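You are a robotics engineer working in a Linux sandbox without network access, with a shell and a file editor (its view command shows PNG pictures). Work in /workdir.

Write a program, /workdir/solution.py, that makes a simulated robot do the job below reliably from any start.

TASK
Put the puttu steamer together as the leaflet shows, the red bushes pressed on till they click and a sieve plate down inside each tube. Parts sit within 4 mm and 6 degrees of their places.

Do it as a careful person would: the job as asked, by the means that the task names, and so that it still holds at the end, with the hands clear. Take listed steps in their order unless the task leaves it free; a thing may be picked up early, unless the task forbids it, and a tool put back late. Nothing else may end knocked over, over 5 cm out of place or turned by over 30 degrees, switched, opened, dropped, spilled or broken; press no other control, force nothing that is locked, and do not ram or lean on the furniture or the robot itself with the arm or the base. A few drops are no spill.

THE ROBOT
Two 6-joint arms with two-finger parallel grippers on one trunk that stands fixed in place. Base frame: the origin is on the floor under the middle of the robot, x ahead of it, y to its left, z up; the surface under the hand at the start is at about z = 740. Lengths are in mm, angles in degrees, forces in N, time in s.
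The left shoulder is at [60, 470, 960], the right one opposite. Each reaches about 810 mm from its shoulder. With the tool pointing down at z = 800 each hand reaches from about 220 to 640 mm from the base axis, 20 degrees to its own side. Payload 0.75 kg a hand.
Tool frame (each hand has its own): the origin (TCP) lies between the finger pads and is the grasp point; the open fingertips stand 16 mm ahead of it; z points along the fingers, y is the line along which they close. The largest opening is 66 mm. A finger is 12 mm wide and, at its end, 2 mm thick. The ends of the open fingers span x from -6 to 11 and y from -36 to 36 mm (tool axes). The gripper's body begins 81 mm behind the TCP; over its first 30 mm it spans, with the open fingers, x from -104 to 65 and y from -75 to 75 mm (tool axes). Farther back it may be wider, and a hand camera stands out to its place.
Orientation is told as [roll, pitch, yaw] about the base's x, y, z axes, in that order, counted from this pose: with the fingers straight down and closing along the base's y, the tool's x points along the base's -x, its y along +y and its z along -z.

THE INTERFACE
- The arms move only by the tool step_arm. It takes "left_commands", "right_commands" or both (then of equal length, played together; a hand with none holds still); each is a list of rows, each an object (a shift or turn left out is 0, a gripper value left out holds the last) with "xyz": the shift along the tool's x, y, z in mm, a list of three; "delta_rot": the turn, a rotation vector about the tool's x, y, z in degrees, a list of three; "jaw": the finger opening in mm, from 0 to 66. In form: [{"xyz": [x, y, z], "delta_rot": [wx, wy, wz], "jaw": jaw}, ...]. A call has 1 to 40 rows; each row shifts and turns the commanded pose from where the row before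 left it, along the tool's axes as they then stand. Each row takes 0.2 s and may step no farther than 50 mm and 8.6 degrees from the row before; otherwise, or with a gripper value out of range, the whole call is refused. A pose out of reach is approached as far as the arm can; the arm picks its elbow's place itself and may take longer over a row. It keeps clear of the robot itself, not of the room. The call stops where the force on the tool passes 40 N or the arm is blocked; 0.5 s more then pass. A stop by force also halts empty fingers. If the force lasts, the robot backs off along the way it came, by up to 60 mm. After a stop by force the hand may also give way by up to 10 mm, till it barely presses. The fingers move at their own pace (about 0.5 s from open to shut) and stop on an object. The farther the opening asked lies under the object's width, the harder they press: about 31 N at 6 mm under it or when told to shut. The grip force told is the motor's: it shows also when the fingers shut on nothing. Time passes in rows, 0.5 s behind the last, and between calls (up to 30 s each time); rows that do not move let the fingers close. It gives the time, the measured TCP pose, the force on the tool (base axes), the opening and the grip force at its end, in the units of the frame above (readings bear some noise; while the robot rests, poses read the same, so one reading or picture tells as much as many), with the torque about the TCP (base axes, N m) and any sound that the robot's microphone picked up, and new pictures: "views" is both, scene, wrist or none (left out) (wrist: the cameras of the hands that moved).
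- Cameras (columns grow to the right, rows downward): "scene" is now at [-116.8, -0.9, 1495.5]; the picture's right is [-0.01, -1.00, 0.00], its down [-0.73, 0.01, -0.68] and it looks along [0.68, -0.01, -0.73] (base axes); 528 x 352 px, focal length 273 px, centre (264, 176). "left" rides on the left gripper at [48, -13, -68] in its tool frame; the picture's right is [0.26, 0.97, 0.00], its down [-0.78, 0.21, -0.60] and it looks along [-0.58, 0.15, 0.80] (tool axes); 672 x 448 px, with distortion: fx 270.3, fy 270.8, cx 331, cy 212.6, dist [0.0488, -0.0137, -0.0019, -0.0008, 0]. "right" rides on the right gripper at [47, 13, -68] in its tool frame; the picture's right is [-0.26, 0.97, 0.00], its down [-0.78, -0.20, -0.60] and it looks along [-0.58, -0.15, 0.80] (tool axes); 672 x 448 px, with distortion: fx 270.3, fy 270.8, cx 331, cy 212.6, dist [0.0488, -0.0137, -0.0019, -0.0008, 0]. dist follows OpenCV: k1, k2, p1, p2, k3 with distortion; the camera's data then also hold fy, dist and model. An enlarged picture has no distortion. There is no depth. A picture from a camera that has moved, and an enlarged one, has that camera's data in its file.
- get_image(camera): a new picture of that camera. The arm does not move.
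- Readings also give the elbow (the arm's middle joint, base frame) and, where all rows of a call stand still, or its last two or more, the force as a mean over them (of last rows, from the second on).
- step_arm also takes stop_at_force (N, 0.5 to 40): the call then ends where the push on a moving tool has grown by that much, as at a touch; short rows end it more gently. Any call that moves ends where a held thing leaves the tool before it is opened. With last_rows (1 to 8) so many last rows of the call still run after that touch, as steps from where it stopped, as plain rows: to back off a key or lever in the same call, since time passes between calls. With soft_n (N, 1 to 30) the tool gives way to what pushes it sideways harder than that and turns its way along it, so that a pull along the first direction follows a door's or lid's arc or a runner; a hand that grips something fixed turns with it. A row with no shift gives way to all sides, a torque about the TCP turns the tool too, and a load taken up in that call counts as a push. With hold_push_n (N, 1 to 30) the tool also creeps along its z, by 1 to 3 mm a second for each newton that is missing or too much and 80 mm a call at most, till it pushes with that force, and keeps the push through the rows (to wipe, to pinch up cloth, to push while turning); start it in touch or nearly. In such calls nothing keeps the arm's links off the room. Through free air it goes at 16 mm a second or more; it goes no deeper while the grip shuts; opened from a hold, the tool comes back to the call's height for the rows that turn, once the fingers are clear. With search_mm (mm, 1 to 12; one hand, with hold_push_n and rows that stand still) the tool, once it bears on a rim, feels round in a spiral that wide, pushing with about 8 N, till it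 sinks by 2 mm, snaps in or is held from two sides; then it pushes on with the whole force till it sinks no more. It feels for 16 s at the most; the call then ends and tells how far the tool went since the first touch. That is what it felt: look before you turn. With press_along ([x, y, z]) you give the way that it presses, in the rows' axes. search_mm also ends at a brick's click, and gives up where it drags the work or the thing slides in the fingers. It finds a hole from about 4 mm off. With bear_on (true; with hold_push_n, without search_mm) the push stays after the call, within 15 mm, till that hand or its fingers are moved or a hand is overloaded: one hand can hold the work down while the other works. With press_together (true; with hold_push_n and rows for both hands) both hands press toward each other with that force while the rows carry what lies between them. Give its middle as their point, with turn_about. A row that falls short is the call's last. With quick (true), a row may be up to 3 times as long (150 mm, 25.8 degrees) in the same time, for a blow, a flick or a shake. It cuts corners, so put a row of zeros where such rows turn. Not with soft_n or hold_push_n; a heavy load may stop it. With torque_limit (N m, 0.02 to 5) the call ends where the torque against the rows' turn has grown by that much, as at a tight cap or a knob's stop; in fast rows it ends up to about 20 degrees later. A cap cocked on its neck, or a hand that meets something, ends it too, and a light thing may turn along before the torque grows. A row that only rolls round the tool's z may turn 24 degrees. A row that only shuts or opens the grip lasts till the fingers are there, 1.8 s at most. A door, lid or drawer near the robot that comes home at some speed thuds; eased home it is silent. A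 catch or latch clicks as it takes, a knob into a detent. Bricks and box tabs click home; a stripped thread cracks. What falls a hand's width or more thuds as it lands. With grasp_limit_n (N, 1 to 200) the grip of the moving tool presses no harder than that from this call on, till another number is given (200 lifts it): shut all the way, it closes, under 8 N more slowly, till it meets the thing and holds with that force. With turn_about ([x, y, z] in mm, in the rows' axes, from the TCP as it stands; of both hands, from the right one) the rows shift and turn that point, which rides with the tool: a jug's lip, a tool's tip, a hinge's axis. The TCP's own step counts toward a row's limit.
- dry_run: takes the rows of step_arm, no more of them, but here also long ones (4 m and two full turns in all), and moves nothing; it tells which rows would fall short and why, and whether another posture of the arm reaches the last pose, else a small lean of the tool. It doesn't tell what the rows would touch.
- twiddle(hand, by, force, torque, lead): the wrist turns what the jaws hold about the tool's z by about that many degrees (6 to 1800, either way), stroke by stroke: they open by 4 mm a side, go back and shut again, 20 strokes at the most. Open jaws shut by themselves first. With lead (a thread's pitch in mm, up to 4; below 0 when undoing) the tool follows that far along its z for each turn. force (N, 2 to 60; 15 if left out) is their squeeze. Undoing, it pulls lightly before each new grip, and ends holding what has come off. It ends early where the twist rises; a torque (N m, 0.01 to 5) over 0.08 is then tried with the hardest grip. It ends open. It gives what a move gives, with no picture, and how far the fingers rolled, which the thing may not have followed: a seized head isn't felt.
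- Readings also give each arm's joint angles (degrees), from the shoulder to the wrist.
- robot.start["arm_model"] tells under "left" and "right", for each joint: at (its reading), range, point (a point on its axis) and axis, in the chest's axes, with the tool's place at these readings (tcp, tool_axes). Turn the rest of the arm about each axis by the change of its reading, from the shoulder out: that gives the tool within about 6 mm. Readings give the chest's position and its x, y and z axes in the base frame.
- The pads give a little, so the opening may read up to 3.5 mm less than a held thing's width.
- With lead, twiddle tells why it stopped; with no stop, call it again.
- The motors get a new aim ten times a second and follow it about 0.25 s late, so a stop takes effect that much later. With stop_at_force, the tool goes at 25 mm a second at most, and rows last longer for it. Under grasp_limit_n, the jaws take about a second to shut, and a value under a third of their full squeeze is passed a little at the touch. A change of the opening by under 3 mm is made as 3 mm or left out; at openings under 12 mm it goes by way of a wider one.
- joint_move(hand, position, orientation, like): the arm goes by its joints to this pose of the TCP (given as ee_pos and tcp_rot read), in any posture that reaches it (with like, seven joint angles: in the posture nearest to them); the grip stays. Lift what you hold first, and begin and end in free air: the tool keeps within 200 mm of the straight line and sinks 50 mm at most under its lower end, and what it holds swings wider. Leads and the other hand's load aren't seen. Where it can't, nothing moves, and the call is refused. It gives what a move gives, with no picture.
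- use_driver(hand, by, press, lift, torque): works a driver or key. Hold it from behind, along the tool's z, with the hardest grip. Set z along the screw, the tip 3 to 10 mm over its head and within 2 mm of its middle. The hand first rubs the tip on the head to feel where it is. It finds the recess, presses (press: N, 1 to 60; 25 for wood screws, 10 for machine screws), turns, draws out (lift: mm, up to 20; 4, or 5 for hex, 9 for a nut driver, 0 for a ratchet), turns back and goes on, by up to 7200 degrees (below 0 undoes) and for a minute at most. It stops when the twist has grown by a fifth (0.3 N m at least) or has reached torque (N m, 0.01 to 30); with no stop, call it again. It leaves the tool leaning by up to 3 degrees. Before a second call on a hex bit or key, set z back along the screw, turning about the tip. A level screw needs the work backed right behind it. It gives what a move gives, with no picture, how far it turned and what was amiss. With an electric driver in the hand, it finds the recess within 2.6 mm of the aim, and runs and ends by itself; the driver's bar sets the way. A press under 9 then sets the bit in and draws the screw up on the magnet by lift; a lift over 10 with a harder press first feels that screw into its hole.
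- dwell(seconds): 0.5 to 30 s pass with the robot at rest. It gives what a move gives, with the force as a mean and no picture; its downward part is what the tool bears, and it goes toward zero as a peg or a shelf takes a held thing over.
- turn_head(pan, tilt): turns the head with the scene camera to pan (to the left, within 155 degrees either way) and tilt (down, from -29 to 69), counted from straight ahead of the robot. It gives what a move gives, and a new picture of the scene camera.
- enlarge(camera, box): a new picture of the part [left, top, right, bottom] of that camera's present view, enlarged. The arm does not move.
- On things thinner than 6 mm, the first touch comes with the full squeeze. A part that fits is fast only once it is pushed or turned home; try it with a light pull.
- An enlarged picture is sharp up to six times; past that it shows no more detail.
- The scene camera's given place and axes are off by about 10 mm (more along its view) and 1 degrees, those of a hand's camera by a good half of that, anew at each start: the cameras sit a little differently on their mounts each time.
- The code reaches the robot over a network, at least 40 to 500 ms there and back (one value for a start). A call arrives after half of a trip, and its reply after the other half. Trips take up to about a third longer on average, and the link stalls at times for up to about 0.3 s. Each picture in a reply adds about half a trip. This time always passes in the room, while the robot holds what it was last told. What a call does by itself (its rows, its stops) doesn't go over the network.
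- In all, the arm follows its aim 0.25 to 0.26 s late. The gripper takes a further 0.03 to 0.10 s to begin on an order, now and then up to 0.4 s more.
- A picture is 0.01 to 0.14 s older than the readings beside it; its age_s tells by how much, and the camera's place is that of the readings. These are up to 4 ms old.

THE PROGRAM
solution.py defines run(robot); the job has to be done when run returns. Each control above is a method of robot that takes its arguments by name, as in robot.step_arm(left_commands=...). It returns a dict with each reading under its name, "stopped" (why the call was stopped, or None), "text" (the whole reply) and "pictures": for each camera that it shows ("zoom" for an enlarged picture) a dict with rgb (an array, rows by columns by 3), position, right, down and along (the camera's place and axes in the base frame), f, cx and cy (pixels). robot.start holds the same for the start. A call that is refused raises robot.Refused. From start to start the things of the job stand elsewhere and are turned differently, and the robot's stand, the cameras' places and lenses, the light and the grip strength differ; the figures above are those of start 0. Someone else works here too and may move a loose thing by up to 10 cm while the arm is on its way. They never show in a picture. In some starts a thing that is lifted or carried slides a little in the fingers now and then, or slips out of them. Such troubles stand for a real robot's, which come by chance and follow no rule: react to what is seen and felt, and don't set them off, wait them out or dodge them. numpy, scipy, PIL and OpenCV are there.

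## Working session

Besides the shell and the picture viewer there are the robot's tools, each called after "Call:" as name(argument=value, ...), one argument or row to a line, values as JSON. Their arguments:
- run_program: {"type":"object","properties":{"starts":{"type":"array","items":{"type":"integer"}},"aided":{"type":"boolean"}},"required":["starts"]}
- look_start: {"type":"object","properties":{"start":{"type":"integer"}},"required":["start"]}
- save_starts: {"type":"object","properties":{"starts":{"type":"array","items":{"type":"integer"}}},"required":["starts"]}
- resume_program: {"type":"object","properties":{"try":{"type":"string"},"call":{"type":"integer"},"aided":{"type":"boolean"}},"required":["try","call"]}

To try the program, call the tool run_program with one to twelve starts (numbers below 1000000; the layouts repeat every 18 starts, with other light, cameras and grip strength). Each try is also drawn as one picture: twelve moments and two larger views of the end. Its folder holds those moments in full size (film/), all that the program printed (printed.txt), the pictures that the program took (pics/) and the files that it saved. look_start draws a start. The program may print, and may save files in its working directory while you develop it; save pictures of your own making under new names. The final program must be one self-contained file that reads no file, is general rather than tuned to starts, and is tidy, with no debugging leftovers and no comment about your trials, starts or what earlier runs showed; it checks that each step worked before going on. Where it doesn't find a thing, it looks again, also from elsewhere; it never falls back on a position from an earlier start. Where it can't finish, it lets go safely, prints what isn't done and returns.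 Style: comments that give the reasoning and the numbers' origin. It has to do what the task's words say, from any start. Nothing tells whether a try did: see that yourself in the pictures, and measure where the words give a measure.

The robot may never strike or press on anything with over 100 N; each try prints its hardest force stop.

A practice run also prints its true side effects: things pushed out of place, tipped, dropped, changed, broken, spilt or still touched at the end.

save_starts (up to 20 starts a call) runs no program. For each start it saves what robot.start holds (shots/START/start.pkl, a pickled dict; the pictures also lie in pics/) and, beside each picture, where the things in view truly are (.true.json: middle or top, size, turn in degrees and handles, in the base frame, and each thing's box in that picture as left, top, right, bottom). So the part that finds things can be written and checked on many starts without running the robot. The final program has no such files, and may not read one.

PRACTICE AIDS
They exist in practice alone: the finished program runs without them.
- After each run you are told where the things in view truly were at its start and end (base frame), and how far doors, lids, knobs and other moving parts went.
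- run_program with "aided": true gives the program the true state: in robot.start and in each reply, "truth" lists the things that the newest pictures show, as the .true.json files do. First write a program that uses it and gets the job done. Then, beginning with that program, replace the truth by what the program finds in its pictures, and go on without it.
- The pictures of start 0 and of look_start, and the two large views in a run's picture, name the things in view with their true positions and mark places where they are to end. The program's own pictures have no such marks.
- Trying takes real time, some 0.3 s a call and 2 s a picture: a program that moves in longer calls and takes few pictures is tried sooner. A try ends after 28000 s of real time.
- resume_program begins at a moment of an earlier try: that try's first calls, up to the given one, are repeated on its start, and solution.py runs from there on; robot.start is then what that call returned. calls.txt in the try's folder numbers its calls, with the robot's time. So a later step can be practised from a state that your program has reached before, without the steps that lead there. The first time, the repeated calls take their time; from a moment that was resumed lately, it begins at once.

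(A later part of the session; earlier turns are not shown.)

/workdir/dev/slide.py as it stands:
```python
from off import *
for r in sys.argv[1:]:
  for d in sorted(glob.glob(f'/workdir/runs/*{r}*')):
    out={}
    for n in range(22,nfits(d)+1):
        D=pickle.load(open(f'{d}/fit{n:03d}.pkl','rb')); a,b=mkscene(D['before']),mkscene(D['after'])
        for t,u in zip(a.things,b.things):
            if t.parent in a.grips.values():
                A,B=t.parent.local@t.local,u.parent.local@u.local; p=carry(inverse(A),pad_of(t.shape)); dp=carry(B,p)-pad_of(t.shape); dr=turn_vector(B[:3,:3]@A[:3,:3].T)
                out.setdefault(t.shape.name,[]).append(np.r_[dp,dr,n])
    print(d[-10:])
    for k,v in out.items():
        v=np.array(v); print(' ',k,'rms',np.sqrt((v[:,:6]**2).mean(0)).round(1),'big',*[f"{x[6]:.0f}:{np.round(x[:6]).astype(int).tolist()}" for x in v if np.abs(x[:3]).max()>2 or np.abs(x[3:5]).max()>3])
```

```bash
cd /workdir/dev; cat src/60_arm.py src/70_survey.py
```

```text
# -------------------------------------------------------------------------------------- moving

class Arm:
    """Moves one arm. Its methods take and give true poses, as the scene has them calibrated."""

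    # The soft joints follow their commands with friction. Each stays put while its command is
    # within PLAY of it, apart from a droop under the weight; both were read off slow sweeps.
    PLAY = np.array([0.13, 0.95, 0.35, 0.15, 0.2, 0.15])
    DROOP = np.array([0, -1.1, -0.2, 0, -0.3, 0])
    # In N m per radian, from the force that the robot read while it pressed.
    STIFFNESS = np.array([200, 200, 200, 60, 100, 10])
    HELD_UP = 3.5  # in free air the closed loop follows within 3 mm

    def __init__(self, body, side):
        self.body, self.side, self.scene = body, side, body.scene
        self.grip = self.scene.grips[side]
        self.aim = None  # the commanded pose in the robot's own terms, where it is known
        self.droop = self.DROOP
        self.held, self.misses = None, 0  # the part in the hand, and how often it was offered up
        self.trying, self.failed = None, []  # the tool pose aimed at, and those that did not work

    def tool(self, joints=None):
        joints = self.body.joints[self.side] if joints is None else joints
        return self.scene.tools[self.side].pose({self.side: joints})

    def joints_for(self, tool):
        """The joint readings at which the tool truly has this pose."""
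        joints = wanted = read_joints(self.side, tool)
        for _ in range(3):
            joints = joints + wanted - read_joints(self.side, self.tool(joints))
        return joints

    def planner(self, jaw=None, without=(), loaded=True):
        """A planner for the arm as it is now, with what it holds."""
        body, load = self.body, None
        if self.held and loaded:
            load = outline_balls(self.held.shape)
            load[:, :3] = carry(self.in_hand(), load[:, :3])
        obstacles = Obstacles(self.scene, body.joints, body.jaws, self.side, [self.held, *without])
        return Planner(self, obstacles, body.jaws[self.side] if jaw is None else jaw, load)

    def in_hand(self):
        return self.grip.local @ self.held.local

    def play(self, rows, **options):
        for first in range(0, len(rows), 40):
            reply = self.body.call(self.body.robot.step_arm,
                                   **{f"{self.side}_commands": rows[first:first + 40]}, **options)
            if reply["stopped"] or "out of reach" in reply["text"]:
                self.aim = None
                raise Trouble(f"the {self.side} arm stopped: {reply['stopped'] or 'out of reach'}")
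        return reply

    def anchor(self):
        """Rows count from the commanded pose, which no reading tells; a joint move sets it."""
        joints = self.body.joints[self.side]
        self.aim = read_tool(self.side, joints + self.droop)
        angles = Rotation.from_matrix(self.aim[:3, :3] @ FINGERS_DOWN).as_euler("xyz", True)
        self.body.call(self.body.robot.joint_move, hand=self.side, position=self.aim[:3, 3].tolist(),
                       orientation=angles.tolist(), like=np.insert(joints, 2, 0).tolist())

    def command(self, postures, **options):
        """Commands the joints through these readings."""
        if self.aim is None:
            self.anchor()
        rows = []
        for joints in postures:
            aim = read_tool(self.side, joints + self.droop)
            move = inverse(self.aim) @ aim
            shift, spin = move[:3, 3], turn_vector(move[:3, :3])
            count = int(max(np.linalg.norm(shift) / 32, np.linalg.norm(spin) / 8.4)) + 1
            rows += [{"xyz": (shift @ turn(spin * n / count) / count).tolist(),
                      "delta_rot": (spin / count).tolist()} for n in range(count)]
            self.aim = aim
        return self.play(rows, **options)

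    def travel(self, goal, margin=30):
        planner, start = self.planner(), self.tool()
        tools = planner.way(start, goal, margin) or planner.way(start, goal, 0.6 * margin)
        if not tools:
            raise Trouble(f"no free way for the {self.side} arm")
        self.command([self.joints_for(tool) for tool in tools])

    def track(self, tool, point, gain=0.6):
        """One step in closed loop to a pose nearby: each joint is commanded past its goal by its
        play, and what it then lacks is laid to its droop. Gives how far a point of the tool is off."""
        before, wanted = self.body.joints[self.side], self.joints_for(tool)
        posture = wanted + self.PLAY * np.clip((wanted - before) / 0.1, -1, 1)
        self.command([posture])
        expected = np.clip(before, posture - self.PLAY, posture + self.PLAY)
        self.droop = self.droop + gain * (expected - self.body.joints[self.side])
        trace("track", self, tool, point, before, wanted, posture)
        return carry(self.tool(), point) - carry(tool, point)

    def height_over(self, tool, point):
        return (carry(self.tool(), point) - carry(tool, point))[2]

    def close_in(self, tool, point, gate, within):
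        """Lowers the tool till it is gate over a pose, and point within so much of the vertical.
        Steps that all go down keep the shoulder on one side of its play, where it follows well."""
        height, extra = self.height_over(tool, point), 0
        while extra < 6:
            extra += height <= gate
            height -= 0.4 if extra else np.clip(0.3 * (height - gate), 2, 20)
            error = self.track(raised(tool, height), point)
            if height <= gate and np.hypot(*error[:2]) < within:
                break
        return height

    def sink(self, tool, point, heights):
        """Goes on down through these heights till the tool is held up. Gives the height it has.
        A joint that merely sticks comes loose when the step is repeated."""
        for height in heights:
            if all(self.track(raised(tool, height), point, gain=0.35)[2] > self.HELD_UP
                   for _ in range(3)):
                break
        return self.height_over(tool, point)

    def push(self, touch, point, force):
        """From the posture touch, presses a point of the tool straight down. Each joint is
        commanded as far as its share of the load takes; a plain shift would also push sideways."""
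        heights = [carry(self.tool(touch + step), point)[2] for step in 0.01 * np.eye(7, 6)]
        levers = np.degrees(np.subtract(heights[:6], heights[6]) / 0.01) / 1000  # m per radian
        give = np.degrees(-force * levers / self.STIFFNESS)
        self.command([touch + give + self.PLAY * np.clip(give / 0.3, -1, 1)] * 2)

    def rise(self, height):
        """Straight up, slowly at first while the joints turn round in their play."""
        start, risen = self.tool(), 0
        while risen < height:
            risen = min(risen + np.clip(risen, 4, 20), height)
            self.track(raised(start, risen), 0 * Z)

    def set_jaw(self, opening, **options):
        self.play([{"jaw": float(opening)}], **options)

    def park(self):
        """High beside the table, out of the head camera's view and of the other arm's way."""
        goal = tool_at((250, 0.96 * SHOULDERS[self.side][1], 1130), 0, 0)
        if np.linalg.norm(self.tool()[:3, 3] - goal[:3, 3]) > 60:
            self.travel(goal, margin=50)

    def viewpoint(self, target, distance, swing, tilt):
        """The tool pose from which the hand camera has target just beyond the fingertips."""
        tool = tool_at(0 * Z, bearing(target - SHOULDERS[self.side]) + swing, tilt)
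        seen = carry(tool @ self.scene.cameras[self.side].local, distance * unit(Z - 0.3 * Y))
        return pose(target - seen) @ tool

    def face(self, points, distance):
        """Goes to where the hand camera has most of these points in sight. Tells if it could."""
        body, planner, options = self.body, self.planner(), []
        for swing, tilt in product(range(-150, 151, 30), range(-30, 41, 14)):
            tool = self.viewpoint(points.mean(0), distance, swing, tilt)
            if planner.clear(tool, 40, slack=-5):
                joints = {**body.joints, self.side: self.joints_for(tool)}
                eye = self.scene.cameras[self.side].pose(joints)[:3, 3]
                hidden = self.scene.hidden(joints, body.jaws, eye, points).mean()
                way = np.linalg.norm(joints[self.side] - body.joints[self.side])
                options.append((hidden + way / 1000, tool))
        for cost, tool in sorted(options, key=lambda option: option[0])[:3]:
            if cost < 0.75:
                with suppress(Trouble):
                    self.travel(tool, margin=40)
                    return True
        return False


class Body:
    """The robot's latest readings, its arms and its cameras."""

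    def __init__(self, robot):
        self.robot, self.clicks = robot, 0
        self.note(robot.start)
        # Table and parts fill the head camera's picture from this tilt.
        reply = self.call(robot.turn_head, pan=0, tilt=45)
        pictures = {**robot.start["pictures"], **reply["pictures"]}
        self.scene = Scene(camera_pose(pictures["scene"]), {
            side: inverse(self.read_pose(robot.start, side)) @ camera_pose(pictures[side])
            for side in SIDES})
        self.lenses = {name: View(picture, name, self.joints, self.jaws)
                       for name, picture in pictures.items()}
        self.arms = {side: Arm(self, side) for side in SIDES}

    @staticmethod
    def read_pose(reply, side):
        rotation = Rotation.from_euler("xyz", reply[f"{side}_tcp_rot"], degrees=True).as_matrix()
        return pose(reply[f"{side}_ee_pos"], rotation @ FINGERS_DOWN)

    def note(self, reply):
        self.joints = {side: read_joints(side, self.read_pose(reply, side)) for side in SIDES}
        self.jaws = {side: reply[f"{side}_gripper_width"] for side in SIDES}

    def call(self, control, **arguments):
        try:
            reply = control(**arguments)
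        except self.robot.Refused as refusal:
            raise Trouble(f"the robot refused: {refusal}") from refusal
        self.note(reply)
        self.clicks += any(word in str(reply.get("heard")) for word in ("snap", "click"))
        return reply

    def box_around(self, camera, points):
        """The part of a camera's picture that shows these points, at most sixfold enlarged."""
        lens = self.lenses[camera]
        pixels = lens.project(carry(inverse(self.scene.cameras[camera].pose(self.joints)), points))
        half = lens.size / 2 * np.clip((np.ptp(pixels, axis=0) / lens.size).max(), 1 / 6, 1)
        middle = np.clip((pixels.min(0) + pixels.max(0)) / 2, half, lens.size - half)
        return [*(middle - half).tolist(), *(middle + half).tolist()]

    def look(self, **wishes):
        """Views by camera name: of the given points, enlarged, or the whole picture for None."""
        self.call(self.robot.dwell, seconds=0.5)
        before = self.joints
        pictures = {camera: self.robot.get_image(camera=camera)["pictures"][camera] if points is None
                    else self.robot.enlarge(camera=camera,
                                            box=self.box_around(camera, points))["pictures"]["zoom"]
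                    for camera, points in wishes.items()}
        # The arms creep for seconds after a move, so each picture gets readings in between.
        self.call(self.robot.dwell, seconds=0.5)
        shares = np.arange(1, len(pictures) + 1) / (len(pictures) + 3)
        return [View(picture, camera, {side: before[side] + share * (self.joints[side] - before[side])
                                       for side in SIDES}, self.jaws)
                for (camera, picture), share in zip(pictures.items(), shares)]

    def table_view(self):
        """The head camera's picture, pieced together from fourfold enlargements of the table."""
        lens = self.lenses["scene"]
        corners = np.array(list(product(TABLE_BOX[:2], TABLE_BOX[2:], [TABLE])) + [(650, 0, 1000)])
        pixels = lens.project(carry(inverse(self.scene.cameras["scene"].pose()), corners))
        width, height = (lens.size // 4).tolist()
        top = int(np.clip(pixels[:, 1].min(), 0, height))
        rows = min(int(np.ptp(pixels[:, 1]) / height) + 1, 3)
        tiles = [[self.robot.enlarge(camera="scene", box=[u, v, u + width, v + height])["pictures"]["zoom"]
                  for u in range(0, 4 * width, width)] for v in range(top, top + rows * height, height)]
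        whole = np.vstack([np.hstack([tile["rgb"] for tile in row]) for row in tiles])
        return View({**tiles[0][0], "rgb": whole}, "scene", self.joints, self.jaws)


# ---------------------------------------------------------------------------- finding the parts

TABLE_BOX = (190, 800, -620, 680)  # what either arm can reach of the table
SURE = 0.6  # the share of its edges that a part has to show to count as found


def is_free(scene, shape, position, joints, only=None):
    """Whether that shape could stand there, among the things that are known to be on the table."""
    for thing in scene.of(only) if only else scene.things:
        offset = carry(inverse(thing.pose(joints)), position)
        if thing.shape is LEAFLET:
            # Its drawings look like parts that stand behind it.
            if offset[0] > -15 and abs(offset[1]) < BOARD_WIDTH / 2 + 15:
                return False
        elif thing.parent is None and np.hypot(*offset[:2]) < 0.9 * (
                size_of(thing.shape)[0] + size_of(shape)[0]):
            return False
    return True


def detect(scene, view, box, spread):
    """Adds to the scene those missing parts that the view shows standing in the box."""
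    step = 4 if view.camera == "scene" else 2.5  # in either about 2 px, the edge maps' leeway
    eye, found = scene.cameras[view.camera].pose(view.joints)[:3, 3], []
    for shape in scene.missing():
        round_shape = shape._replace(patches=[one for one in shape.patches if one[0].at == MIDDLE])
        for share, place in scene.scan(view, round_shape, box, step, yaws=[0])[:30]:
            x, y = place[:2, 3]
            if share > 0.6 * SURE:
                closer = scene.scan(view, shape, (x - 6, x + 6, y - 6, y + 6), 1)
                found += [(share, shape, place) for share, place in closer[:1] if share > SURE]
    # The surest first: one part's edges may pass for another's, on its place or behind it.
    for share, shape, place in sorted(found, key=lambda one: -one[0]):
        top = carry(place, size_of(shape)[1] * (shape is not SIEVE) * Z[None])
        if (shape in scene.missing() and is_free(scene, shape, place[:3, 3], view.joints)
                and not scene.hidden(view.joints, view.jaws, eye, top)[0]):
            debug("detect", view.camera, shape.name, round(float(share), 2), place[:2, 3].round())
            Thing(scene, shape, place, on_table(spread, yaw=5 * (shape is LID)))


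def survey(body):
    """Finds leaflet and parts with the head camera, which is not yet calibrated."""
    for arm in body.arms.values():
        arm.park()
    overview, = body.look(scene=None)
    _, place = body.scene.scan(overview, LEAFLET, (450, 830, -400, 600), 8)[0]
    Thing(body.scene, LEAFLET, place, on_table(30, yaw=5))
    view = body.table_view()
    detect(body.scene, view, TABLE_BOX, spread=30)
    return view


def seek_by_hand(body):
    """Sweeps the table with the hand cameras till no part is missing, beginning with the strip
    that the deck hides from the head."""
    for x, y in product((230, 400, 570), (570, 400, 230, 60, -110, -280, -450)):
        if not body.scene.missing():
            break
        arm = body.arms["left" if y > 0 else "right"]
        body.arms[other_side(arm.side)].park()
        if arm.face(np.array(list(product((x - 25, x + 25), (y - 60, y + 60), [TABLE + 10]))), 330):
            view, = body.look(**{arm.side: None})
            detect(body.scene, view, (max(x - 110, TABLE_BOX[0]), x + 110, y - 120, y + 120), spread=4)
            body.scene.fit([view])


def forget_unseen(scene, sights):
    """Drops the loose parts that should have shown in a fit, and did not."""
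    for thing in scene.loose():
        if sights[thing].gone and not any(other.parent is thing for other in scene.things):
            debug("unseen", thing.shape.name, thing.pose()[:2, 3].round(), sights[thing])
            scene.forget(thing)


def seek(body):
    """Looks for the missing parts: with the head, then with the hands."""
    for arm in body.arms.values():
        arm.park()
    view = body.table_view()
    forget_unseen(body.scene, body.scene.fit([view]))
    detect(body.scene, view, TABLE_BOX, spread=4)
    body.scene.fit([view], search=False)
    seek_by_hand(body)
    if body.scene.missing():
        raise Trouble(f"a {body.scene.missing()[0].name} is not found")


def calibration_poses(arm, count):
    """Poses from which the hand camera has several parts in sight, with the joints as far apart
    as may be, so that the error of each can be told from the others'."""
    parts = np.array([thing.pose()[:3, 3] + 30 * Z for thing in arm.scene.things
                      if thing.shape is not LEAFLET])
    planner, lens, options = arm.planner(), arm.body.lenses[arm.side], []
    for target, distance, swing, tilt in product(parts, (240, 380), (-110, -50, 0, 50, 110),
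                                                 (-30, -5, 25)):
        tool = arm.viewpoint(target, distance, swing, tilt)
        seen = carry(inverse(tool @ arm.scene.cameras[arm.side].local), parts)
        pixels = lens.project(seen)
        # The fingers fill the lower half of the picture, and far parts tell little.
        sights = (lens.inside(pixels) & (pixels[:, 1] < lens.centre[1]) & (seen[:, 2] > 0)
                  & (np.linalg.norm(seen, axis=1) < 520)).sum()
        if sights >= 3 and planner.clear(tool, 55, slack=-8):  # the arm may yet be 40 mm off
            options.append((sights, tool, arm.joints_for(tool) * (3, 2, 2, 1.5, 1.5, 0.7)))
    chosen = [max(options, key=lambda option: option[0])]
    while len(chosen) < count:
        chosen.append(max(options, key=lambda option: min(option[0], 6) ** 0.5 * min(
            np.linalg.norm(option[2] - other[2]) for other in chosen)))
    return [tool for _, tool, _ in chosen]


def calibrate(body, table_view):
    scene, views = body.scene, [table_view]
    start = scene.snapshot()
    scene.fit(views, search=False)
    for side, arm in body.arms.items():
        arm.set_jaw(OPEN)
        for tool in calibration_poses(arm, 10):
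            arm.travel(tool, margin=50)
            views += body.look(**{side: None})
            scene.fit(views[-1:], fingers=True)
        arm.park()
    # The first views were weighed while the estimate was still far off; weigh all once more.
    forget_unseen(scene, scene.fit(views, search=False, fingers=True, since=start))
```

```bash
cd /workdir/dev; cat src/80_hands.py src/90_run.py rec.py
```

```text
# -------------------------------------------------------------------------- taking and placing

# height: where on its axis a part is taken, by the point pad along the tool's z. width: what the
# jaws read then. opening: for coming and going. force: the squeeze, light where it would squash.
# seat: its foot's height over that of the part it sits on. entry: how far over that it meets it.
Handling = namedtuple("Handling", "height pad width opening force seat entry")
HANDLING = {"lid": Handling(31, 4, 19.5, 40, 200, 72, 8),
            "bush": Handling(11.5, 9, 46, 60, 6, 12, 16),
            "tube": Handling(109, 4, 54.6, 66, 200, 0, 15),
            "sieve": Handling(107, 9, 11.5, 26, 200, 20, 105),
            "cap": Handling(33, 9, 17.1, 36, 200, 116, 9)}
PAD_X = 3.0  # the fingers' middle lies this far beside the tool's axis
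FINGERTIP = np.array([6.0, 0, 16])
TILTS = (0, 12, 24, 35, 45, 54)
Stance = namedtuple("Stance", "cost yaw")


class Seat(namedtuple("Seat", "base local")):
    """A place for a part: on another part, or on the table if base is None."""

    def pose(self):
        return self.base.pose() @ self.local if self.base else self.local


def pad_of(shape):
    return np.array([PAD_X, 0, HANDLING[shape.name].pad])


def hold_at(point, height, tilt):
    """An upright part's pose in a tilted tool's frame, with that point at that height on its axis."""
    return pose(point) @ inverse(tool_at(height * Z, 0, tilt))


def planned_hold(shape, tilt):
    return hold_at(pad_of(shape), HANDLING[shape.name].height, tilt)


def tool_for(place, hold, yaw):
    """The tool pose of that yaw that has the held part at place; the parts are round."""
    spin = yaw - angles_of(place @ inverse(hold))[0]
    return place @ pose(rotation=turn(spin * Z)) @ inverse(hold)


def best_stance(planner, place, hold, rise):
    """The yaw with which the hand best gets to place, and rise up from there."""
    arm, best = planner.arm, Stance(np.inf, None)
    toward = bearing(place[:3, 3] - SHOULDERS[arm.side])
    for swing in sorted(range(-165, 166, 15), key=abs):
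        cost = (swing / 100) ** 2
        if cost > best.cost:
            break
        tool = tool_for(place, hold, toward + swing)
        gaps = planner.gaps_over(tool, (0, rise / 2, rise))
        if gaps is not None and gaps.min() > -2:
            # The arm strays by about 2 mm, and by more near the ends of its joints' ranges.
            cost += (4 * np.exp(-gaps / 4)).sum() + 20 * np.exp(-gaps / 1.2).sum()
            cost += sum(3 * np.exp(-leeway(arm.joints_for(raised(tool, height))) / 7).sum()
                        for height in (0, rise))
            for failed in arm.failed:
                apart = inverse(failed) @ tool
                cost += 8 * np.exp(-((apart[:3, 3] / 40) ** 2 + (turn_vector(apart[:3, :3]) / 20) ** 2).sum())
            best = min(best, Stance(cost, toward + swing))
    return best


def stance_costs(arm, part, place, entry):
    """For each tilt, what it costs the arm to take or leave the part at place."""
    planner = arm.planner(HANDLING[part.shape.name].opening, without=[part])
    return np.array([best_stance(planner, place, planned_hold(part.shape, tilt), entry + 50).cost
                     + ((tilt - 10) / 35) ** 2 for tilt in TILTS])


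def free_spots(body, part, arms):
    """The best places on the table for a part that these arms are to handle. They lie among the
    places where parts stood at first, as the table's edges are not known."""
    others = [(thing.pose()[:2, 3], size_of(thing.shape)[0]) for thing in body.scene.loose()
              if thing is not part]
    spots = []
    for spot in product(range(270, 720, 30), range(-450, 600, 30)):
        place = pose((*spot, TABLE))
        room = min(np.linalg.norm(spot - at) - radius for at, radius in others) - size_of(part.shape)[0]
        if (room > 25 and cv2.pointPolygonTest(body.known_table, spot, False) > 0
                and is_free(body.scene, LID, place[:3, 3], body.joints, only=LEAFLET)):
            reach = max(np.linalg.norm(spot - SHOULDERS[arm.side][:2]) for arm in arms)
            spots.append((min(room, 70) - 0.5 * max(reach - 540, 0), place))
    return [place for _, place in sorted(spots, key=lambda spot: -spot[0])[:6]]


def choose_route(body, parts, seat):
    """The first leg of the best way of one of the parts to the seat, as (part, arm, tilt, goal).
    A part is left with the tilt it was taken with. If no arm can do both, it is first left on the
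    table: for the other arm, or for another tilt."""
    arms, detour = list(body.arms.values()), 5  # the price of one more taking and leaving
    leaves = [stance_costs(arm, parts[0], seat.pose(), HANDLING[parts[0].shape.name].entry)
              for arm in arms]
    routes, second = [], np.argmin(np.min(leaves, axis=1))
    for part in parts:
        takes = [stance_costs(arm, part, part.pose(), 15) for arm in arms]
        routes += [(cost, part, arm, tilt, seat) for arm, take, leave in zip(arms, takes, leaves)
                   for tilt, cost in zip(TILTS, take + leave)]
        first = np.argmin(np.min(takes, axis=1))
        if min(route[0] for route in routes) > takes[first].min() + leaves[second].min() + detour:
            for place in free_spots(body, part, (arms[first], arms[second])):
                onward = (stance_costs(arms[second], part, place, 15) + leaves[second]).min() + detour
                costs = takes[first] + stance_costs(arms[first], part, place, 15) + onward
                routes += [(cost, part, arms[first], tilt, Seat(None, place))
                           for tilt, cost in zip(TILTS, costs)]
    cost, *leg = min(routes, key=lambda route: route[0])
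    debug("route", leg[0].shape.name, leg[0].pose()[:2, 3].round(), round(cost, 1), leg[1].side, leg[2],
          leg[3].pose()[:3, 3].round())
    if cost == np.inf:
        raise Trouble(f"neither arm can bring a {parts[0].shape.name} to its place")
    return leg


def hover_over(arm, tool, lowest):
    """Goes over a tool pose, as low as the arm may travel."""
    planner, arm.trying = arm.planner(), tool
    height = next((height for height in np.arange(lowest, lowest + 160, 12)
                   if planner.clear(raised(tool, height), planner.margins(22), slack=5)), lowest)
    arm.travel(raised(tool, height))


def inspect(body, arm, part, around, jump=None):
    """Measures anew what the arm's camera shows, and the head's around a place. The part may have
    slid in the hand, or else moved by jump. Gives the Sight of each thing."""
    scene = body.scene
    scene.loosen(scene.tools[arm.side], (0.4, 0.4, 0.4, 0.1, 0.1, 0.1))  # beyond the arm's model
    doubts = [(part, jump, part)] if jump else []
    if arm.held:
        scene.loosen(arm.grip, (0.8, 0.3, 0.8, 0.3, 0.8, 0.6))
        doubts = [(arm.grip, (6, 0.5, 6, 2, 8, 3), part)]
        if part.shape is BUSH:  # the pads give by 2 mm; the rest is the rubber's squash
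            part.squash[1, 1] = min(1, (body.jaws[arm.side] + 2) / (2 * size_of(BUSH)[0]))
    # The pot slides easily, and all the rest with it.
    for stack in scene.of(POT):
        doubts += [(stack, on_table(8, yaw=4), lid) for lid in scene.of(LID) if lid.parent is stack]
    corners = around[:3, 3] + np.array(list(product((-70, 70), (-90, 90), (-10, 150))))
    sights = scene.fit_doubting(body.look(**{arm.side: None, "scene": corners}), doubts)
    trace("inspect", body, part, sights)
    return sights


def take(body, arm, part, tilt):
    scene, handling = body.scene, HANDLING[part.shape.name]
    hold, pad = planned_hold(part.shape, tilt), pad_of(part.shape)
    yaw = best_stance(arm.planner(handling.opening, without=[part]), part.pose(), hold, 65).yaw
    arm.set_jaw(OPEN)
    entry = size_of(part.shape)[1] - handling.height + 16 - handling.pad  # fingertips at its top
    hover_over(arm, tool_for(part.pose(), hold, yaw), entry + 35)
    scene.loosen(part, on_table(2, yaw=2 * (part.shape is LID)))
    sight = inspect(body, arm, part, part.pose(), jump=on_table(10, yaw=10 * (part.shape is LID)))[part]
    if sight.due < 40 and arm.face(carry(part.pose(), outline_balls(part.shape)[:, :3]), 230):
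        sight = inspect(body, arm, part, part.pose())[part]
        hover_over(arm, tool_for(part.pose(), hold, yaw), entry + 35)
    if sight.share < 0.45:
        scene.forget(part)
        raise Trouble(f"the {part.shape.name} is not where it was")
    tool = tool_for(part.pose(), hold, yaw)
    arm.set_jaw(handling.opening)
    height = arm.close_in(tool, pad, entry + 3, within=1.5)
    if arm.sink(tool, pad, np.linspace(height, 0, int(height / 3) + 2)[1:]) > 3.5:
        raise Trouble(f"the fingers met something over the {part.shape.name}")
    arm.set_jaw(0, grasp_limit_n=handling.force)
    debug("width", body.jaws[arm.side], "off", carry(inverse(arm.tool()), carry(tool, pad)) - pad)
    if not grips(body, arm, part):
        raise Trouble(f"the fingers missed the {part.shape.name}")
    # The closing fingers bring the part to their middle. All but the lid are round, and are told
    # with their y along the fingers' from now on.
    held = inverse(arm.tool() @ pose(pad)) @ part.pose()
    held[1, 3] -= carry(held, handling.height * Z)[1]
    if part.shape is not LID:
        held = held @ pose(rotation=turn((bearing(held[1]) - 90) * Z))
    scene.put(arm.grip, scene.tools[arm.side], pose(pad), (1, 0.7, 1, 0.5, 0.7, 0.7))
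    scene.put(part, arm.grip, held, (0, 0, 0, 0, 0, 3 * (part.shape is LID)))
    arm.held = part
    arm.rise(45)
    inspect(body, arm, part, part.pose(body.joints))


def grips(body, arm, part):
    return abs(body.jaws[arm.side] - HANDLING[part.shape.name].width) < 3.5


def leave(body, arm, seat, aside):
    """Sets the held part down in its seat, aiming aside by so much along and across the hand."""
    scene, part = body.scene, arm.held
    handling, name = HANDLING[part.shape.name], part.shape.name
    entry = handling.entry if seat.base else 4
    yaw = stance_to_leave(arm, seat).yaw
    if yaw is None:
        raise Trouble(f"the {arm.side} arm cannot set the {name} down as it holds it")
    hover_over(arm, tool_for(seat.pose(), arm.in_hand(), yaw), entry + 35)
    inspect(body, arm, part, raised(seat.pose(), entry / 2))
    tool, foot = tool_for(seat.pose(), arm.in_hand(), yaw), arm.in_hand()[:3, 3]
    height = arm.close_in(pose(turn(yaw * Z) @ (*aside, 0)) @ tool, foot, entry + 4,
                          within=0.7 if seat.base else 2)
    # Short steps where it meets the rim and the seat, longer ones between. A bush stops early.
    heights = np.r_[np.arange(height - 2.5, max(entry - 8, 0), -2.5), np.arange(entry - 12, 6, -6),
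                    np.arange(np.clip(entry - 9, 0, 6), -5 + 4 * (part.shape is BUSH), -2.5)]
    height = arm.sink(pose(turn(yaw * Z) @ (*aside, 0)) @ tool, foot, heights)
    debug("rests at", round(height, 1))
    if height > np.clip(entry - 4, 4, 12) or not grips(body, arm, part):
        raise Trouble(f"the {name} stays {height:.0f} mm over its place")
    spin = bearing((inverse(seat.pose()) @ part.pose(body.joints))[:, 0])
    arm.set_jaw(handling.opening)
    arm.held, part.squash = None, np.eye(4)
    scene.put(part, seat.base, seat.local @ pose(rotation=turn(spin * Z)),
              (1, 1, 0.5, 0.2, 0.2, 2 * (part.shape is LID)) if seat.base else on_table(2))
    arm.rise(50)
    check_seated(body, arm, part, seat)


def stance_to_leave(arm, seat):
    handling = HANDLING[arm.held.shape.name]
    return best_stance(arm.planner(handling.opening, loaded=False), seat.pose(), arm.in_hand(),
                       45 + (handling.entry if seat.base else 4))


def check_seated(body, arm, part, seat):
    """Raises Trouble unless the pictures show the part in its seat."""
    sight = inspect(body, arm, part, seat.pose(), jump=(4, 4, 8, 6, 6, 0))[part]
    off = inverse(seat.local) @ part.local
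    debug("sits", off[:3, 3], round(lean_of(off), 1))
    if sight.gone:
        body.scene.forget(part)
        raise Trouble(f"the {part.shape.name} is not where it was left")
    if seat.base and (np.linalg.norm(off[:3, 3]) > 3.5 or lean_of(off) > 4):
        body.scene.put(part, None, part.pose(), (1, 1, 1, 2, 2, 0))
        raise Trouble(f"the {part.shape.name} does not sit right")


def press(body, bush, seat):
    """Presses a bush home with a fingertip on either side of the nozzle, till it clicks."""
    scene, opening, top = body.scene, 39, size_of(BUSH)[1]
    stances = [(best_stance(arm.planner(opening, without=[bush]), bush.pose(), hold, 40), tilt, arm, hold)
               for arm in body.arms.values() for tilt in TILTS
               for hold in [hold_at(FINGERTIP, top, tilt)]]
    (_, yaw), _, arm, hold = min(stances, key=lambda one: one[0].cost + (one[1] / 30) ** 2
                                 + np.linalg.norm(one[2].tool()[:2, 3] - bush.pose()[:2, 3]) / 300)
    if yaw is None:
        raise Trouble("neither arm can press the bush")
    body.arms[other_side(arm.side)].park()
    hover_over(arm, tool_for(bush.pose(), hold, yaw), 35)
    inspect(body, arm, bush, bush.pose())
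    tool = tool_for(bush.pose(), hold, yaw)
    arm.set_jaw(opening)
    height = arm.close_in(tool, FINGERTIP, 5, within=1)
    arm.sink(tool, FINGERTIP, np.arange(height - 2.5, -3, -2.5))
    touch, clicks = body.joints[arm.side], body.clicks
    for force in range(12, 37, 4):  # push fits take up to 30 N, and the robot stops at 40
        arm.push(touch, FINGERTIP, force)
        if body.clicks > clicks:
            break
    debug("pressed", force, _R.last[arm.side + "_wrist_force"])
    arm.command([touch])
    bush.home = body.clicks > clicks
    arm.rise(50)
    scene.loosen(scene.of(POT)[0], on_table(1, yaw=0.5))
    check_seated(body, arm, bush, seat)
    if not bush.home:
        raise Trouble("the bush did not click")


# -------------------------------------------------------------------------------------- the job

# The leaflet's steps: which part goes on which, and where.
STEPS = ((LID, POT, [MIDDLE]), (BUSH, LID, NOZZLES), (TUBE, BUSH, [MIDDLE]), (SIEVE, TUBE, [MIDDLE]),
         (CAP, TUBE, [MIDDLE]))


def part_in(scene, shape, seat):
    return next((part for part in scene.of(shape) if part.parent is seat.base
                 and np.linalg.norm(part.local[:2, 3] - seat.local[:2, 3]) < 30), None)


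def next_step(scene):
    """The next shape and seat to be done, far seats first so that the near parts hide nothing."""
    for shape, base_shape, spots in STEPS:
        seats = [Seat(base, pose((*at, HANDLING[shape.name].seat)))
                 for base in scene.of(base_shape) for at in spots]
        for seat in sorted(seats, key=lambda seat: (not part_in(scene, shape, seat), -seat.pose()[0, 3])):
            part = part_in(scene, shape, seat)
            if not (part and part.home):
                return shape, seat
    return None


# Where to aim when a part keeps landing on the rim of its seat, along and across the hand.
AIMS = ((0, 0), (0, 0), (2, 0), (-2, 0), (0, 2), (0, -2))


def goal_for_held(body, arm, seat):
    """The seat, as long as it is worth trying with this hold; else a place on the table."""
    if arm.misses < len(AIMS) and stance_to_leave(arm, seat).cost < 25:
        return seat
    spots = [Seat(None, place) for arms in (body.arms.values(), [arm])
             for place in free_spots(body, arm.held, arms)]
    return min(spots, key=lambda spot: stance_to_leave(arm, spot).cost + 0.3 * spots.index(spot))


def advance(body, shape, seat):
    """Brings a part one move nearer to being home in the seat."""
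    scene = body.scene
    arm = next((arm for arm in body.arms.values() if arm.held), None)
    if arm:
        part, goal = arm.held, goal_for_held(body, arm, seat)
        arm.misses += 1
    elif part := part_in(scene, shape, seat):
        if shape is BUSH:
            press(body, part, seat)
        else:
            check_seated(body, body.arms["left"], part, seat)
        part.home = True
        return
    else:
        for arm in body.arms.values():
            arm.park()
        parts = [part for part in scene.loose() if part.shape is shape]
        astray = [part for part in parts if part.pose()[2, 3] > TABLE + 30]  # askew on the seat
        part, arm, tilt, goal = choose_route(body, astray or parts, seat)
        take(body, arm, part, tilt)
        arm.misses = 1
    clicks = body.clicks
    leave(body, arm, goal, AIMS[arm.misses - 1] if goal is seat else (0, 0))
    part.home = goal is seat and (shape is not BUSH or body.clicks > clicks)


def recover(body):
    """Draws the hands up after a trouble, and finds out what they still hold."""
    for arm in body.arms.values():
        if arm.trying is not None:
            arm.failed.append(arm.trying)
            if arm.held and not grips(body, arm, arm.held):
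                body.scene.forget(arm.held)
                arm.held = None
            if not arm.held:
                arm.set_jaw(min(body.jaws[arm.side] + 15, OPEN))
            if np.linalg.norm(arm.tool()[:2, 3] - arm.trying[:2, 3]) < 30:
                arm.rise(40)
            arm.trying = None


def run(robot):
    body = Body(robot)
    scene = body.scene
    calibrate(body, survey(body))
    seek_by_hand(body)
    body.known_table = cv2.convexHull(np.float32([thing.pose()[:2, 3] for thing in scene.loose()]))
    troubles = 0
    while troubles < 8:
        try:
            if scene.missing():
                seek(body)
            step = next_step(scene)
            if not step:
                break
            advance(body, *step)
            for arm in body.arms.values():
                arm.trying = None
        except Trouble as trouble:
            print(trouble)
            debug("TROUBLE", trouble)
            troubles += 1
            with suppress(Trouble):
                recover(body)
    report(body)




# ---- dev recorder
import pickle as _pk, time as _time
np.set_printoptions(precision=2,suppress=True,linewidth=200)
_LOG=[]; _R=None
class _Proxy:
    def __init__(s,r): s.r=r; s.start=r.start; s.Refused=r.Refused; s.n=0; s.truth=[]; s.t=0; s.tag=''; s.f=open('replies.txt','w')
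    def __getattr__(s,name):
        def f(**k):
            s.n+=1; r=getattr(s.r,name)(**k); s.t=r.get('time_s',s.t)
            if r.get('truth'): s.truth=r['truth']; _LOG.append(('truth',s.n,r['truth']))
            import re
            for l in r['text'].split('\n'):
                if name not in('enlarge','get_image') and l and not re.match(r"(time_s|left_|right_|chest|head pan|left joints|right joints)",l): debug('>>',l[:300])
            if 'left_ee_pos' in r: s.last=r; s.f.write(f"{s.n} {name} t={s.t} "+' '.join(f"{h[0]}:{r[h+'_ee_pos']} F{r[h+'_wrist_force']} w{r[h+'_gripper_width']} g{r[h+'_grip_force']}" for h in SIDES)+'\n'); s.f.flush()
            return r
        return f
_init=View.__init__
def _vinit(s,picture,*a):
    _init(s,picture,*a); s.n=_R.n if _R else 0
    s.png=cv2.imencode('.png',picture['rgb'],[cv2.IMWRITE_PNG_COMPRESSION,1])[1].tobytes(); s.meta={k:v for k,v in picture.items() if k!='rgb'}
View.__init__=_vinit
def _dump_view(v): return dict(png=v.png,meta=v.meta,camera=v.camera,joints=v.joints,jaws=v.jaws,n=v.n)
def _dump_scene(s):
    ix={id(f):i for i,f in enumerate(s.frames)}
    return dict(frames=[(ix.get(id(f.parent)),f.local,f.shape.name if isinstance(f,Thing) else None,f in s.things) for f in s.frames],cov=s.covariance.astype(np.float64).copy())
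_NF=[0]; _IN=[0]
def _wrap(fn):
    def f(s,views,*a,**k):
        before=_dump_scene(s); _IN[0]+=1; out=fn(s,views,*a,**k); _IN[0]-=1
        if _R and not _IN[0]:
            _NF[0]+=1; _pk.dump(dict(before=before,after=_dump_scene(s),views=[_dump_view(v) for v in views],n=_R.n,truth=_R.truth),open(f'fit{_NF[0]:03d}.pkl','wb'))
        return out
    return f
Scene.fit=_wrap(Scene.fit); Scene.fit_doubting=_wrap(Scene.fit_doubting)
_TN={'steamer pot':'pot','nozzle lid':'lid','rubber bush':'bush','puttu tube':'tube','sieve plate':'sieve','vented cap':'cap','leaflet':'leaflet'}
_DF=open('debug.txt','w'); _TF=open('track.txt','w')
def debug(*a): print(f'[{_R.n}]',*a,file=_DF,flush=True)
def trace(kind,*a):
    if kind=='track':
        arm,tool,point,before,wanted,posture=a; due=carry(tool,point); e=carry(arm.tool(),point)-due; ac=unit(np.cross(Z,due-SHOULDERS[arm.side])); rad=np.cross(ac,Z); e=np.array([e@rad,e@ac,e[2]])
        _LOG.append(('track',_R.n,arm.side,tool,point,e,before,wanted,read_joints(arm.side,arm.aim),arm.body.joints[arm.side],arm.droop,_R.tag))
        print(f"[{_R.n}]    z={due[2]:.1f} e",np.round(e,1),'droop',arm.droop,'F',_R.last[arm.side+'_wrist_force'][2],'w',arm.body.jaws[arm.side],file=_TF,flush=True)
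    if kind=='inspect':
        body,part,counts=a; pot=body.scene.of(POT)[0]
        def rel(t):
            e,x=_err(body,t); g=_err(body,pot)[0]
            if g is not None: _G[0]=g
            return '' if e is None else f"err{np.round(e-_G[0],1)} true tilt {x.get('tilt')} foot {x.get('foot_top_z')}"
        debug(f'fit{_NF[0]}',part.shape.name,rel(part),f"lean {lean_of(part.pose(body.joints)):.1f} z {part.pose(body.joints)[2,3]:.1f}",'|',' '.join(f"{'*'*(f is part)}{f.shape.name}:{c[1]/c[0]:.2f}/{c[0]:.0f}" for f,c in counts.items() if c[0] and (f is part or c[1]/c[0]<0.5)))
_G=[0]
def _err(body,t):
    P=t.pose(body.joints); c=carry(P,size_of(t.shape)[1]/2*Z); T=[x for x in _R.truth if _TN.get(x['name'])==t.shape.name]
    if not T: return None,None
    x=min(T,key=lambda x:np.linalg.norm(c-x['centre'])); return c-x['centre'],x
def report(body):
    for a in body.arms.values(): a.park()
    _R.get_image(camera='scene')
    debug('missing',[s.name for s in body.scene.missing()],'errs',' '.join(f"{t.shape.name}{np.round(_err(body,t)[0],1)}" for t in body.scene.things if t.shape is not LEAFLET and _err(body,t)[0] is not None))
    for h in SIDES: debug(h,'tool',body.scene.tools[h].local[:3,3]-LINKS[5],'cam',body.scene.cameras[h].local[:3,3])
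_run=run
def run(robot):
    global _R
    _R=_Proxy(robot); t=_time.process_time()
    try: _run(_R)
    except Exception as e:
        import traceback; debug(traceback.format_exc()); print('EXC',repr(e))
    finally: _pk.dump(_LOG,open('log.pkl','wb')); print('cpu',round(_time.process_time()-t),'calls',_R.n)
_MODE=[0]
def wrench(arm,tool,point,r):
    s=arm.side; _LOG.append(('wrench',_R.n,s,None if arm.aim is None else read_joints(s,arm.aim),arm.body.joints[s],r[s+'_wrist_force'],r[s+'_torque']))
    debug('press e',np.round(carry(arm.tool(),point)-carry(tool,point),1),'rot',np.round(turn_vector(arm.tool()[:3,:3]@tool[:3,:3].T),1),'F',r[s+'_wrist_force'],'T',r[s+'_torque'],'w',arm.body.jaws[s],[k for k in r if not k.startswith(('left','right','chest','head','time'))] if _MODE[0]==2 else '')
```

```bash
cd /workdir/dev; for s in 5 7; do echo == $s; python3 brief.py 025_start$s | tail -25; grep -n "detect" ../runs/025_start$s/debug.txt | head -30; done; cat off.py
```

```text
== 5
== 025_start5
100 lid(561,278) c1.3 l24 |23 95.4 0/0 .03 !!the lid is not where it was [detect scene lid 0.9 [640. 330.]]
121 lid(640,330) c1.5 l24 |26 1.5 0/0 .98 |27 1.8 0/0 .75 [jumped lid 243.0, 51.0 242.0, 167.0] |28 1.2 6/5 .69 R-0.1 |29 0.7 0/0 .93
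190 bush(377,238) c9.2 l24 |30 0.4 0/0 .87 |31 1.0 0/1 .70 |32 1.6 0/1 .69 R2.5 |33 1.2 0/0 .57 |34 1.2 0/0 .55 SNAP P16 |35 2.2 0/0 .54
282 bush(474,439) c9.3 l24 |36 2.5 0/0 .87 |37 2.1 0/1 .65 [jumped bush 208.0, 73.6 203.0, 132.6] |38 1.6 2/2 .65 R0.5 |39 1.6 0/0 .61 |40 1.7 0/0 .60 SNAP P12 |41 1.7 0/0 .57
375 bush(367,375) c5.5 l0 |42 2.1 0/0 .87 |43 2.5 0/3 .67 |44 2.1 2/1 .58 R0.3 |45 2.5 0/0 .66 |46 2.5 0/0 .57 SNAP P12 |47 3.2 0/0 .60
465 tube(631,-212) c6.5 r54 |48 2.9 0/0 .72 |49 2.5 0/0 .65 |50 2.8 2/1 .65 R2.1 |51 3.8 0/0 .63
541 tube(731,-341) c4.1 r45 |52 3.4 0/0 .81 |53 3.4 0/0 .64 |54 2.8 0/1 .53 R0.4 |55 4.3 0/0 .68
618 tube(701,-82) cinf l0 !!neither arm can bring a tube to its place
618 tube(701,-82) cinf l0 !!neither arm can bring a tube to its place
618 tube(701,-82) cinf l0 !!neither arm can bring a tube to its place
618 tube(701,-82) cinf l0 !!neither arm can bring a tube to its place
618 tube(701,-82) cinf l0 !!neither arm can bring a tube to its place
618 tube(701,-82) cinf l0 !!neither arm can bring a tube to its place
618 tube(701,-82) cinf l0 !!neither arm can bring a tube to its place
1:[16] detect scene bush 1.0 [388. 356.]
2:[16] detect scene sieve 0.99 [ 542. -376.]
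3:[16] detect scene bush 0.99 [394. 218.]
4:[16] detect scene sieve 0.99 [ 488. -156.]
5:[16] detect scene bush 0.99 [500. 418.]
6:[16] detect scene sieve 0.99 [ 582. -128.]
7:[16] detect scene cap 0.98 [ 364. -118.]
8:[16] detect scene cap 0.95 [ 450. -288.]
9:[16] detect scene lid 0.92 [584. 254.]
10:[16] detect scene cap 0.92 [ 492. -502.]
11:[16] detect scene tube 0.91 [ 720. -120.]
12:[16] detect scene tube 0.9 [ 644. -252.]
13:[16] detect scene tube 0.89 [ 746. -388.]
14:[16] detect scene pot 0.76 [510.  34.]
18:[121] detect scene lid 0.99 [640. 330.]
== 7
== 025_start7
[detect left bush 1.0 [197.  -3.]] [detect right cap 1.0 [ 546. -149.]]
182 lid(342,249) c1.0 l0 |42 1.2 0/0 .96 |43 1.9 0/0 .78 |44 0.8 1/1 .75 R-0.3 |45 0.8 0/0 .92
248 bush(386,429) c5.6 l0 |46 2.7 0/0 .89 |47 2.7 0/2 .72 |48 0.7 2/1 .57 R2.0 |49 1.1 0/0 .65 |50 1.1 0/0 .61 SNAP P12 |51 0.3 0/0 .61
338 bush(241,422) c13.3 l24 |52 2.9 0/0 .76 |53 3.3 1/1 .78 |54 0.7 1/1 .68 R1.7 |55 0.4 0/0 .69 |56 0.4 0/0 .72 SNAP P16 |57 0.2 0/0 .61
430 bush(197,-3) cinf l0 !!neither arm can bring a bush to its place
430 bush(197,-3) cinf l0 !!neither arm can bring a bush to its place
430 bush(197,-3) cinf l0 !!neither arm can bring a bush to its place
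430 bush(197,-3) cinf l0 !!neither arm can bring a bush to its place
430 bush(197,-3) cinf l0 !!neither arm can bring a bush to its place
430 bush(197,-3) cinf l0 !!neither arm can bring a bush to its place
430 bush(197,-3) cinf l0 !!neither arm can bring a bush to its place
430 bush(197,-3) cinf l0 !!neither arm can bring a bush to its place
1:[16] detect scene sieve 1.0 [ 388. -164.]
2:[16] detect scene sieve 1.0 [ 666. -178.]
3:[16] detect scene bush 1.0 [244. 412.]
4:[16] detect scene cap 1.0 [ 276. -268.]
5:[16] detect scene sieve 1.0 [ 370. -376.]
6:[16] detect scene lid 0.99 [346. 240.]
7:[16] detect scene bush 0.99 [388. 420.]
8:[16] detect scene tube 0.97 [ 466. -142.]
9:[16] detect scene tube 0.95 [ 466. -222.]
10:[16] detect scene tube 0.94 [ 506. -326.]
11:[16] detect scene pot 0.93 [374.  22.]
12:[16] detect scene cap 0.85 [ 232. -156.]
13:[116] detect left bush 1.0 [197.  -3.]
14:[181] detect right cap 1.0 [ 546. -149.]
"""offline tools: load recorded fits, draw overlays"""
import glob,pickle,sys,os
exec(''.join(open(f).read() for f in sorted(glob.glob('/workdir/dev/src/*.py'))))
def debug(*a): print(*a)
def trace(*a): pass
np.set_printoptions(precision=2,suppress=True,linewidth=200)
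SH={s.name:s for s in(POT,LID,BUSH,TUBE,SIEVE,CAP,LEAFLET)}
TN={'steamer pot':'pot','nozzle lid':'lid','rubber bush':'bush','puttu tube':'tube','sieve plate':'sieve','vented cap':'cap','leaflet':'leaflet'}
def mkview(d):
    rgb=cv2.imdecode(np.frombuffer(d['png'],np.uint8),1); v=View({**d['meta'],'rgb':rgb},d['camera'],d['joints'],d['jaws']); v.rgb=rgb; v.n=d['n']; return v
def mkscene(d):
    s=Scene(np.eye(4),{h:np.eye(4) for h in SIDES})
    for p,l,name,live in d['frames'][len(s.frames):]:
        t=Thing(s,SH[name],l,np.zeros(6))
        if not live: s.things.remove(t)
    for f,(p,l,name,live) in zip(s.frames,d['frames']): f.parent=None if p is None else s.frames[p]; f.local=l
    s.covariance=d['cov'].copy(); return s
def rundir(r): return r if '/' in str(r) else glob.glob(f'/workdir/runs/*{r}')[-1]
def load(r,n,when='before'):
    d=pickle.load(open(f'{rundir(r)}/fit{n:03d}.pkl','rb')); return mkscene(d[when]),[mkview(v) for v in d['views']],d
def nfits(r): return len(glob.glob(rundir(r)+'/fit*.pkl'))
def overlay(s,v,k=1,fingers=False,crop=None):
    img=cv2.resize((255*(v.rgb[:,:,::-1]/255.)**0.75).astype(np.uint8),None,fx=k,fy=k,interpolation=cv2.INTER_CUBIC)
    for _,f,e,_ in s.sights([v],fingers) if s else ():
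        o,w=v.nearest_edges(e,2)
        for p,a,b in zip(e.pixel,o,w): cv2.circle(img,tuple(np.round(((p+0.5)*k-0.5)*16).astype(int).tolist()),12,(0,255,0) if b>.4 and abs(a)<1 else (255,0,255),-1,cv2.LINE_AA,4)
    return img if crop is None else img[int(crop[1]*k):int(crop[3]*k),int(crop[0]*k):int(crop[2]*k)]
def sheet(ims,cols=3,w=None,out='/workdir/pics/a.png'):
    w=w or ims[0].shape[1]; h=int(w*ims[0].shape[0]/ims[0].shape[1]); ims=[cv2.resize(i,(w,h),interpolation=cv2.INTER_AREA) for i in ims]
    while len(ims)%cols: ims.append(ims[0]*0)
    cv2.imwrite(out,np.vstack([np.hstack(ims[k:k+cols]) for k in range(0,len(ims),cols)]))
def truth0(r):
    T={}
    for e in pickle.load(open(rundir(r)+'/log.pkl','rb')):
        if e[0]=='truth':
            for t in e[2]: T.setdefault((TN.get(t['name']),tuple(t['centre'])),t)
    return T
def cs(c): return ' '.join(f"{getattr(getattr(f,'shape',0),'name','tip')}:{c[1]/c[0]:.2f}/{c[0]:.0f}" for f,c in c.items() if c[0])
def mkbody(r,n,when='after'):
    s,vs,d=load(r,n,when); b=object.__new__(Body); b.scene=s; b.joints=dict(vs[0].joints); b.jaws=dict(vs[0].jaws); b.arms={h:Arm(b,h) for h in SIDES}
    for t in s.things:
        for a in b.arms.values():
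            if t.parent is a.grip: a.held=t
    b.known_table=cv2.convexHull(np.float32([t.pose()[:2,3] for t in load(r,24)[0].things if t.shape is not LEAFLET and t.parent is None]))
    return b
```

```bash
cd /workdir/dev; python3 brief.py 025_start10 | tail -25; python3 slide.py 025
```

```text
== 025_start10
100 lid(499,267) c0.8 l12 |23 0.5 0/0 .95 |24 1.4 1/1 .67 |25 0.1 1/1 .65 R0.0 |26 0.5 0/0 .95
166 bush(316,219) c6.2 l0 |27 0.3 0/0 .88 |28 0.6 0/2 .64 |29 0.9 2/2 .55 R1.6 |30 0.9 0/0 .64 |31 0.9 0/0 .61 SNAP P16 |32 0.9 0/0 .59
259 bush(263,114) c7.8 l24 |33 0.9 0/0 .81 |34 0.1 0/1 .81 |35 0.8 2/1 .65 R1.6 |36 1.0 0/0 .61 |37 1.0 0/0 .65 SNAP P12 [jumped bush 278.0, 127.5 276.0, 173.4] |38 1.2 0/2 .63
355 bush(312,372) c7.1 l0 |39 0.8 0/0 .89 |40 1.0 0/2 .67 |41 1.2 2/1 .63 R2.0 |42 1.5 0/0 .73 |43 1.4 0/0 .71 SNAP P16 [jumped bush 313.0, 130.6 315.0, 175.0] |44 2.5 0/3 .56
446 tube(498,-284) c1.8 r35 |45 0.9 0/0 .74 |46 1.5 1/1 .39 |47 1.5 2/1 .36 R0.4 |48 2.1 0/0 .75
521 tube(500,-197) c0.7 r24 |49 1.7 0/0 .85 |50 2.4 1/1 .36 |51 2.7 1/2 .40 R1.7 [jumped tube 336.0, 165.3 335.0, 255.7] |52 2.2 0/0 .76
597 tube(305,-368) c2.2 r24 |53 1.5 0/0 .90 |54 1.1 1/1 .38 |55 2.6 2/3 .36 R2.3 [jumped tube 316.0, 135.5 316.0, 262.5] |56 2.1 0/0 .83
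670 sieve(386,-313) c8.0 r12>T |57 1.8 0/0 .98 |58 1.1 1/1 .97 |59 1.5 1/0 .97 R-0.2 |60 1.4 0/0 .96
732 sieve(270,30) c2.4 l24 |61 1.5 0/0 .99 |62 2.5 1/0 1 |63 4.1 1/1 .54 R-0.3 |64 2.4 0/0 .92
815 sieve(287,-250) c5.2 r35 |65 1.6 0/0 .92 |66 2.4 2/1 .92 |67 1.7 1/1 .76 R0.6 [jumped sieve 12.0, 7.0 12.0, 12.0] |68 3.7 0/3 1 !!the sieve does not sit right
903 sieve(434,-30) c7.1 r35 [jumped sieve 24.0, 9.1 24.0, 11.8] |69 5.5 0/3 .49 |70 5.6 0/2 .26 !!the sieve is not where it was !!a sieve is not found !!a sieve is not found !!a sieve is not found !!a sieve is not found !!a sieve is not found !!a sieve is not found
25_start10
  lid rms [0.1 0.  0.3 0.1 0.3 0.3] big
  bush rms [0.4 0.1 0.4 0.4 1.2 0.4] big
  tube rms [0.5 1.3 0.4 0.3 0.4 0.5] big
  sieve rms [0.6 0.8 0.6 0.3 0.4 0.3] big
25_start11
  lid rms [0.2 0.1 0.2 0.1 0.2 0.2] big
  bush rms [0.4 0.2 1.  0.4 1.7 0.3] big
  tube rms [0.3 0.1 0.5 0.1 0.2 0.1] big
  sieve rms [0.4 0.2 0.3 0.1 0.2 0.2] big
  cap rms [0.4 0.  0.7 0.2 0.8 0.3] big
025_start2
  lid rms [0.2 0.1 0.1 0.1 0.3 0.2] big
  bush rms [0.5 0.2 0.7 0.1 1.  0.2] big
  tube rms [0.4 0.1 0.4 0.1 0.3 0.1] big
  sieve rms [0.3 0.2 0.5 0.1 0.2 0.1] big
  cap rms [0.2 0.1 0.1 0.1 0.6 0.1] big
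025_start5
  lid rms [1.6 0.1 5.1 1.  2.4 2.4] big 28:[-2, 0, -7, -1, -3, -3]
  bush rms [1.2 0.1 2.2 0.3 1.2 0.3] big 38:[2, 0, 5, 0, 1, 0]
  tube rms [0.3 0.2 0.4 0.  0.3 0.2] big
025_start6
  lid rms [0.2 0.2 0.7 0.4 0.1 0.2] big
  bush rms [0.5 0.1 0.7 0.5 0.8 0.5] big
  tube rms [0.1 0.1 0.7 0.1 0.3 0.1] big
  sieve rms [0.5 0.2 0.3 0.2 0.3 0.2] big
  cap rms [0.3 0.1 0.3 0.1 0.1 0.2] big
025_start7
  lid rms [0.1 0.2 0.3 0.  0.1 0. ] big
  bush rms [0.2 0.  0.5 0.4 1.1 0.4] big
025_start8
  lid rms [0.3 0.2 0.3 0.  0.1 0.1] big
  bush rms [0.2 0.2 0.4 0.2 1.1 0.3] big
  tube rms [0.2 0.1 0.3 0.1 0.4 0.2] big
  sieve rms [0.5 0.3 0.7 0.1 0.2 0.1] big
  cap rms [0.2 0.  0.2 0.1 0.1 0.1] big
025_start9
  lid rms [0.  0.  0.2 0.  0.3 0.2] big
  bush rms [0.4 0.1 0.4 0.3 0.8 0.4] big
  tube rms [0.3 0.1 0.2 0.1 0.3 0.1] big
  sieve rms [0.6 0.2 0.6 0.1 0.3 0.2] big
  cap rms [0.3 0.1 1.  0.1 0.5 0.1] big 90:[0, 0, -2, 0, 0, 0]
```

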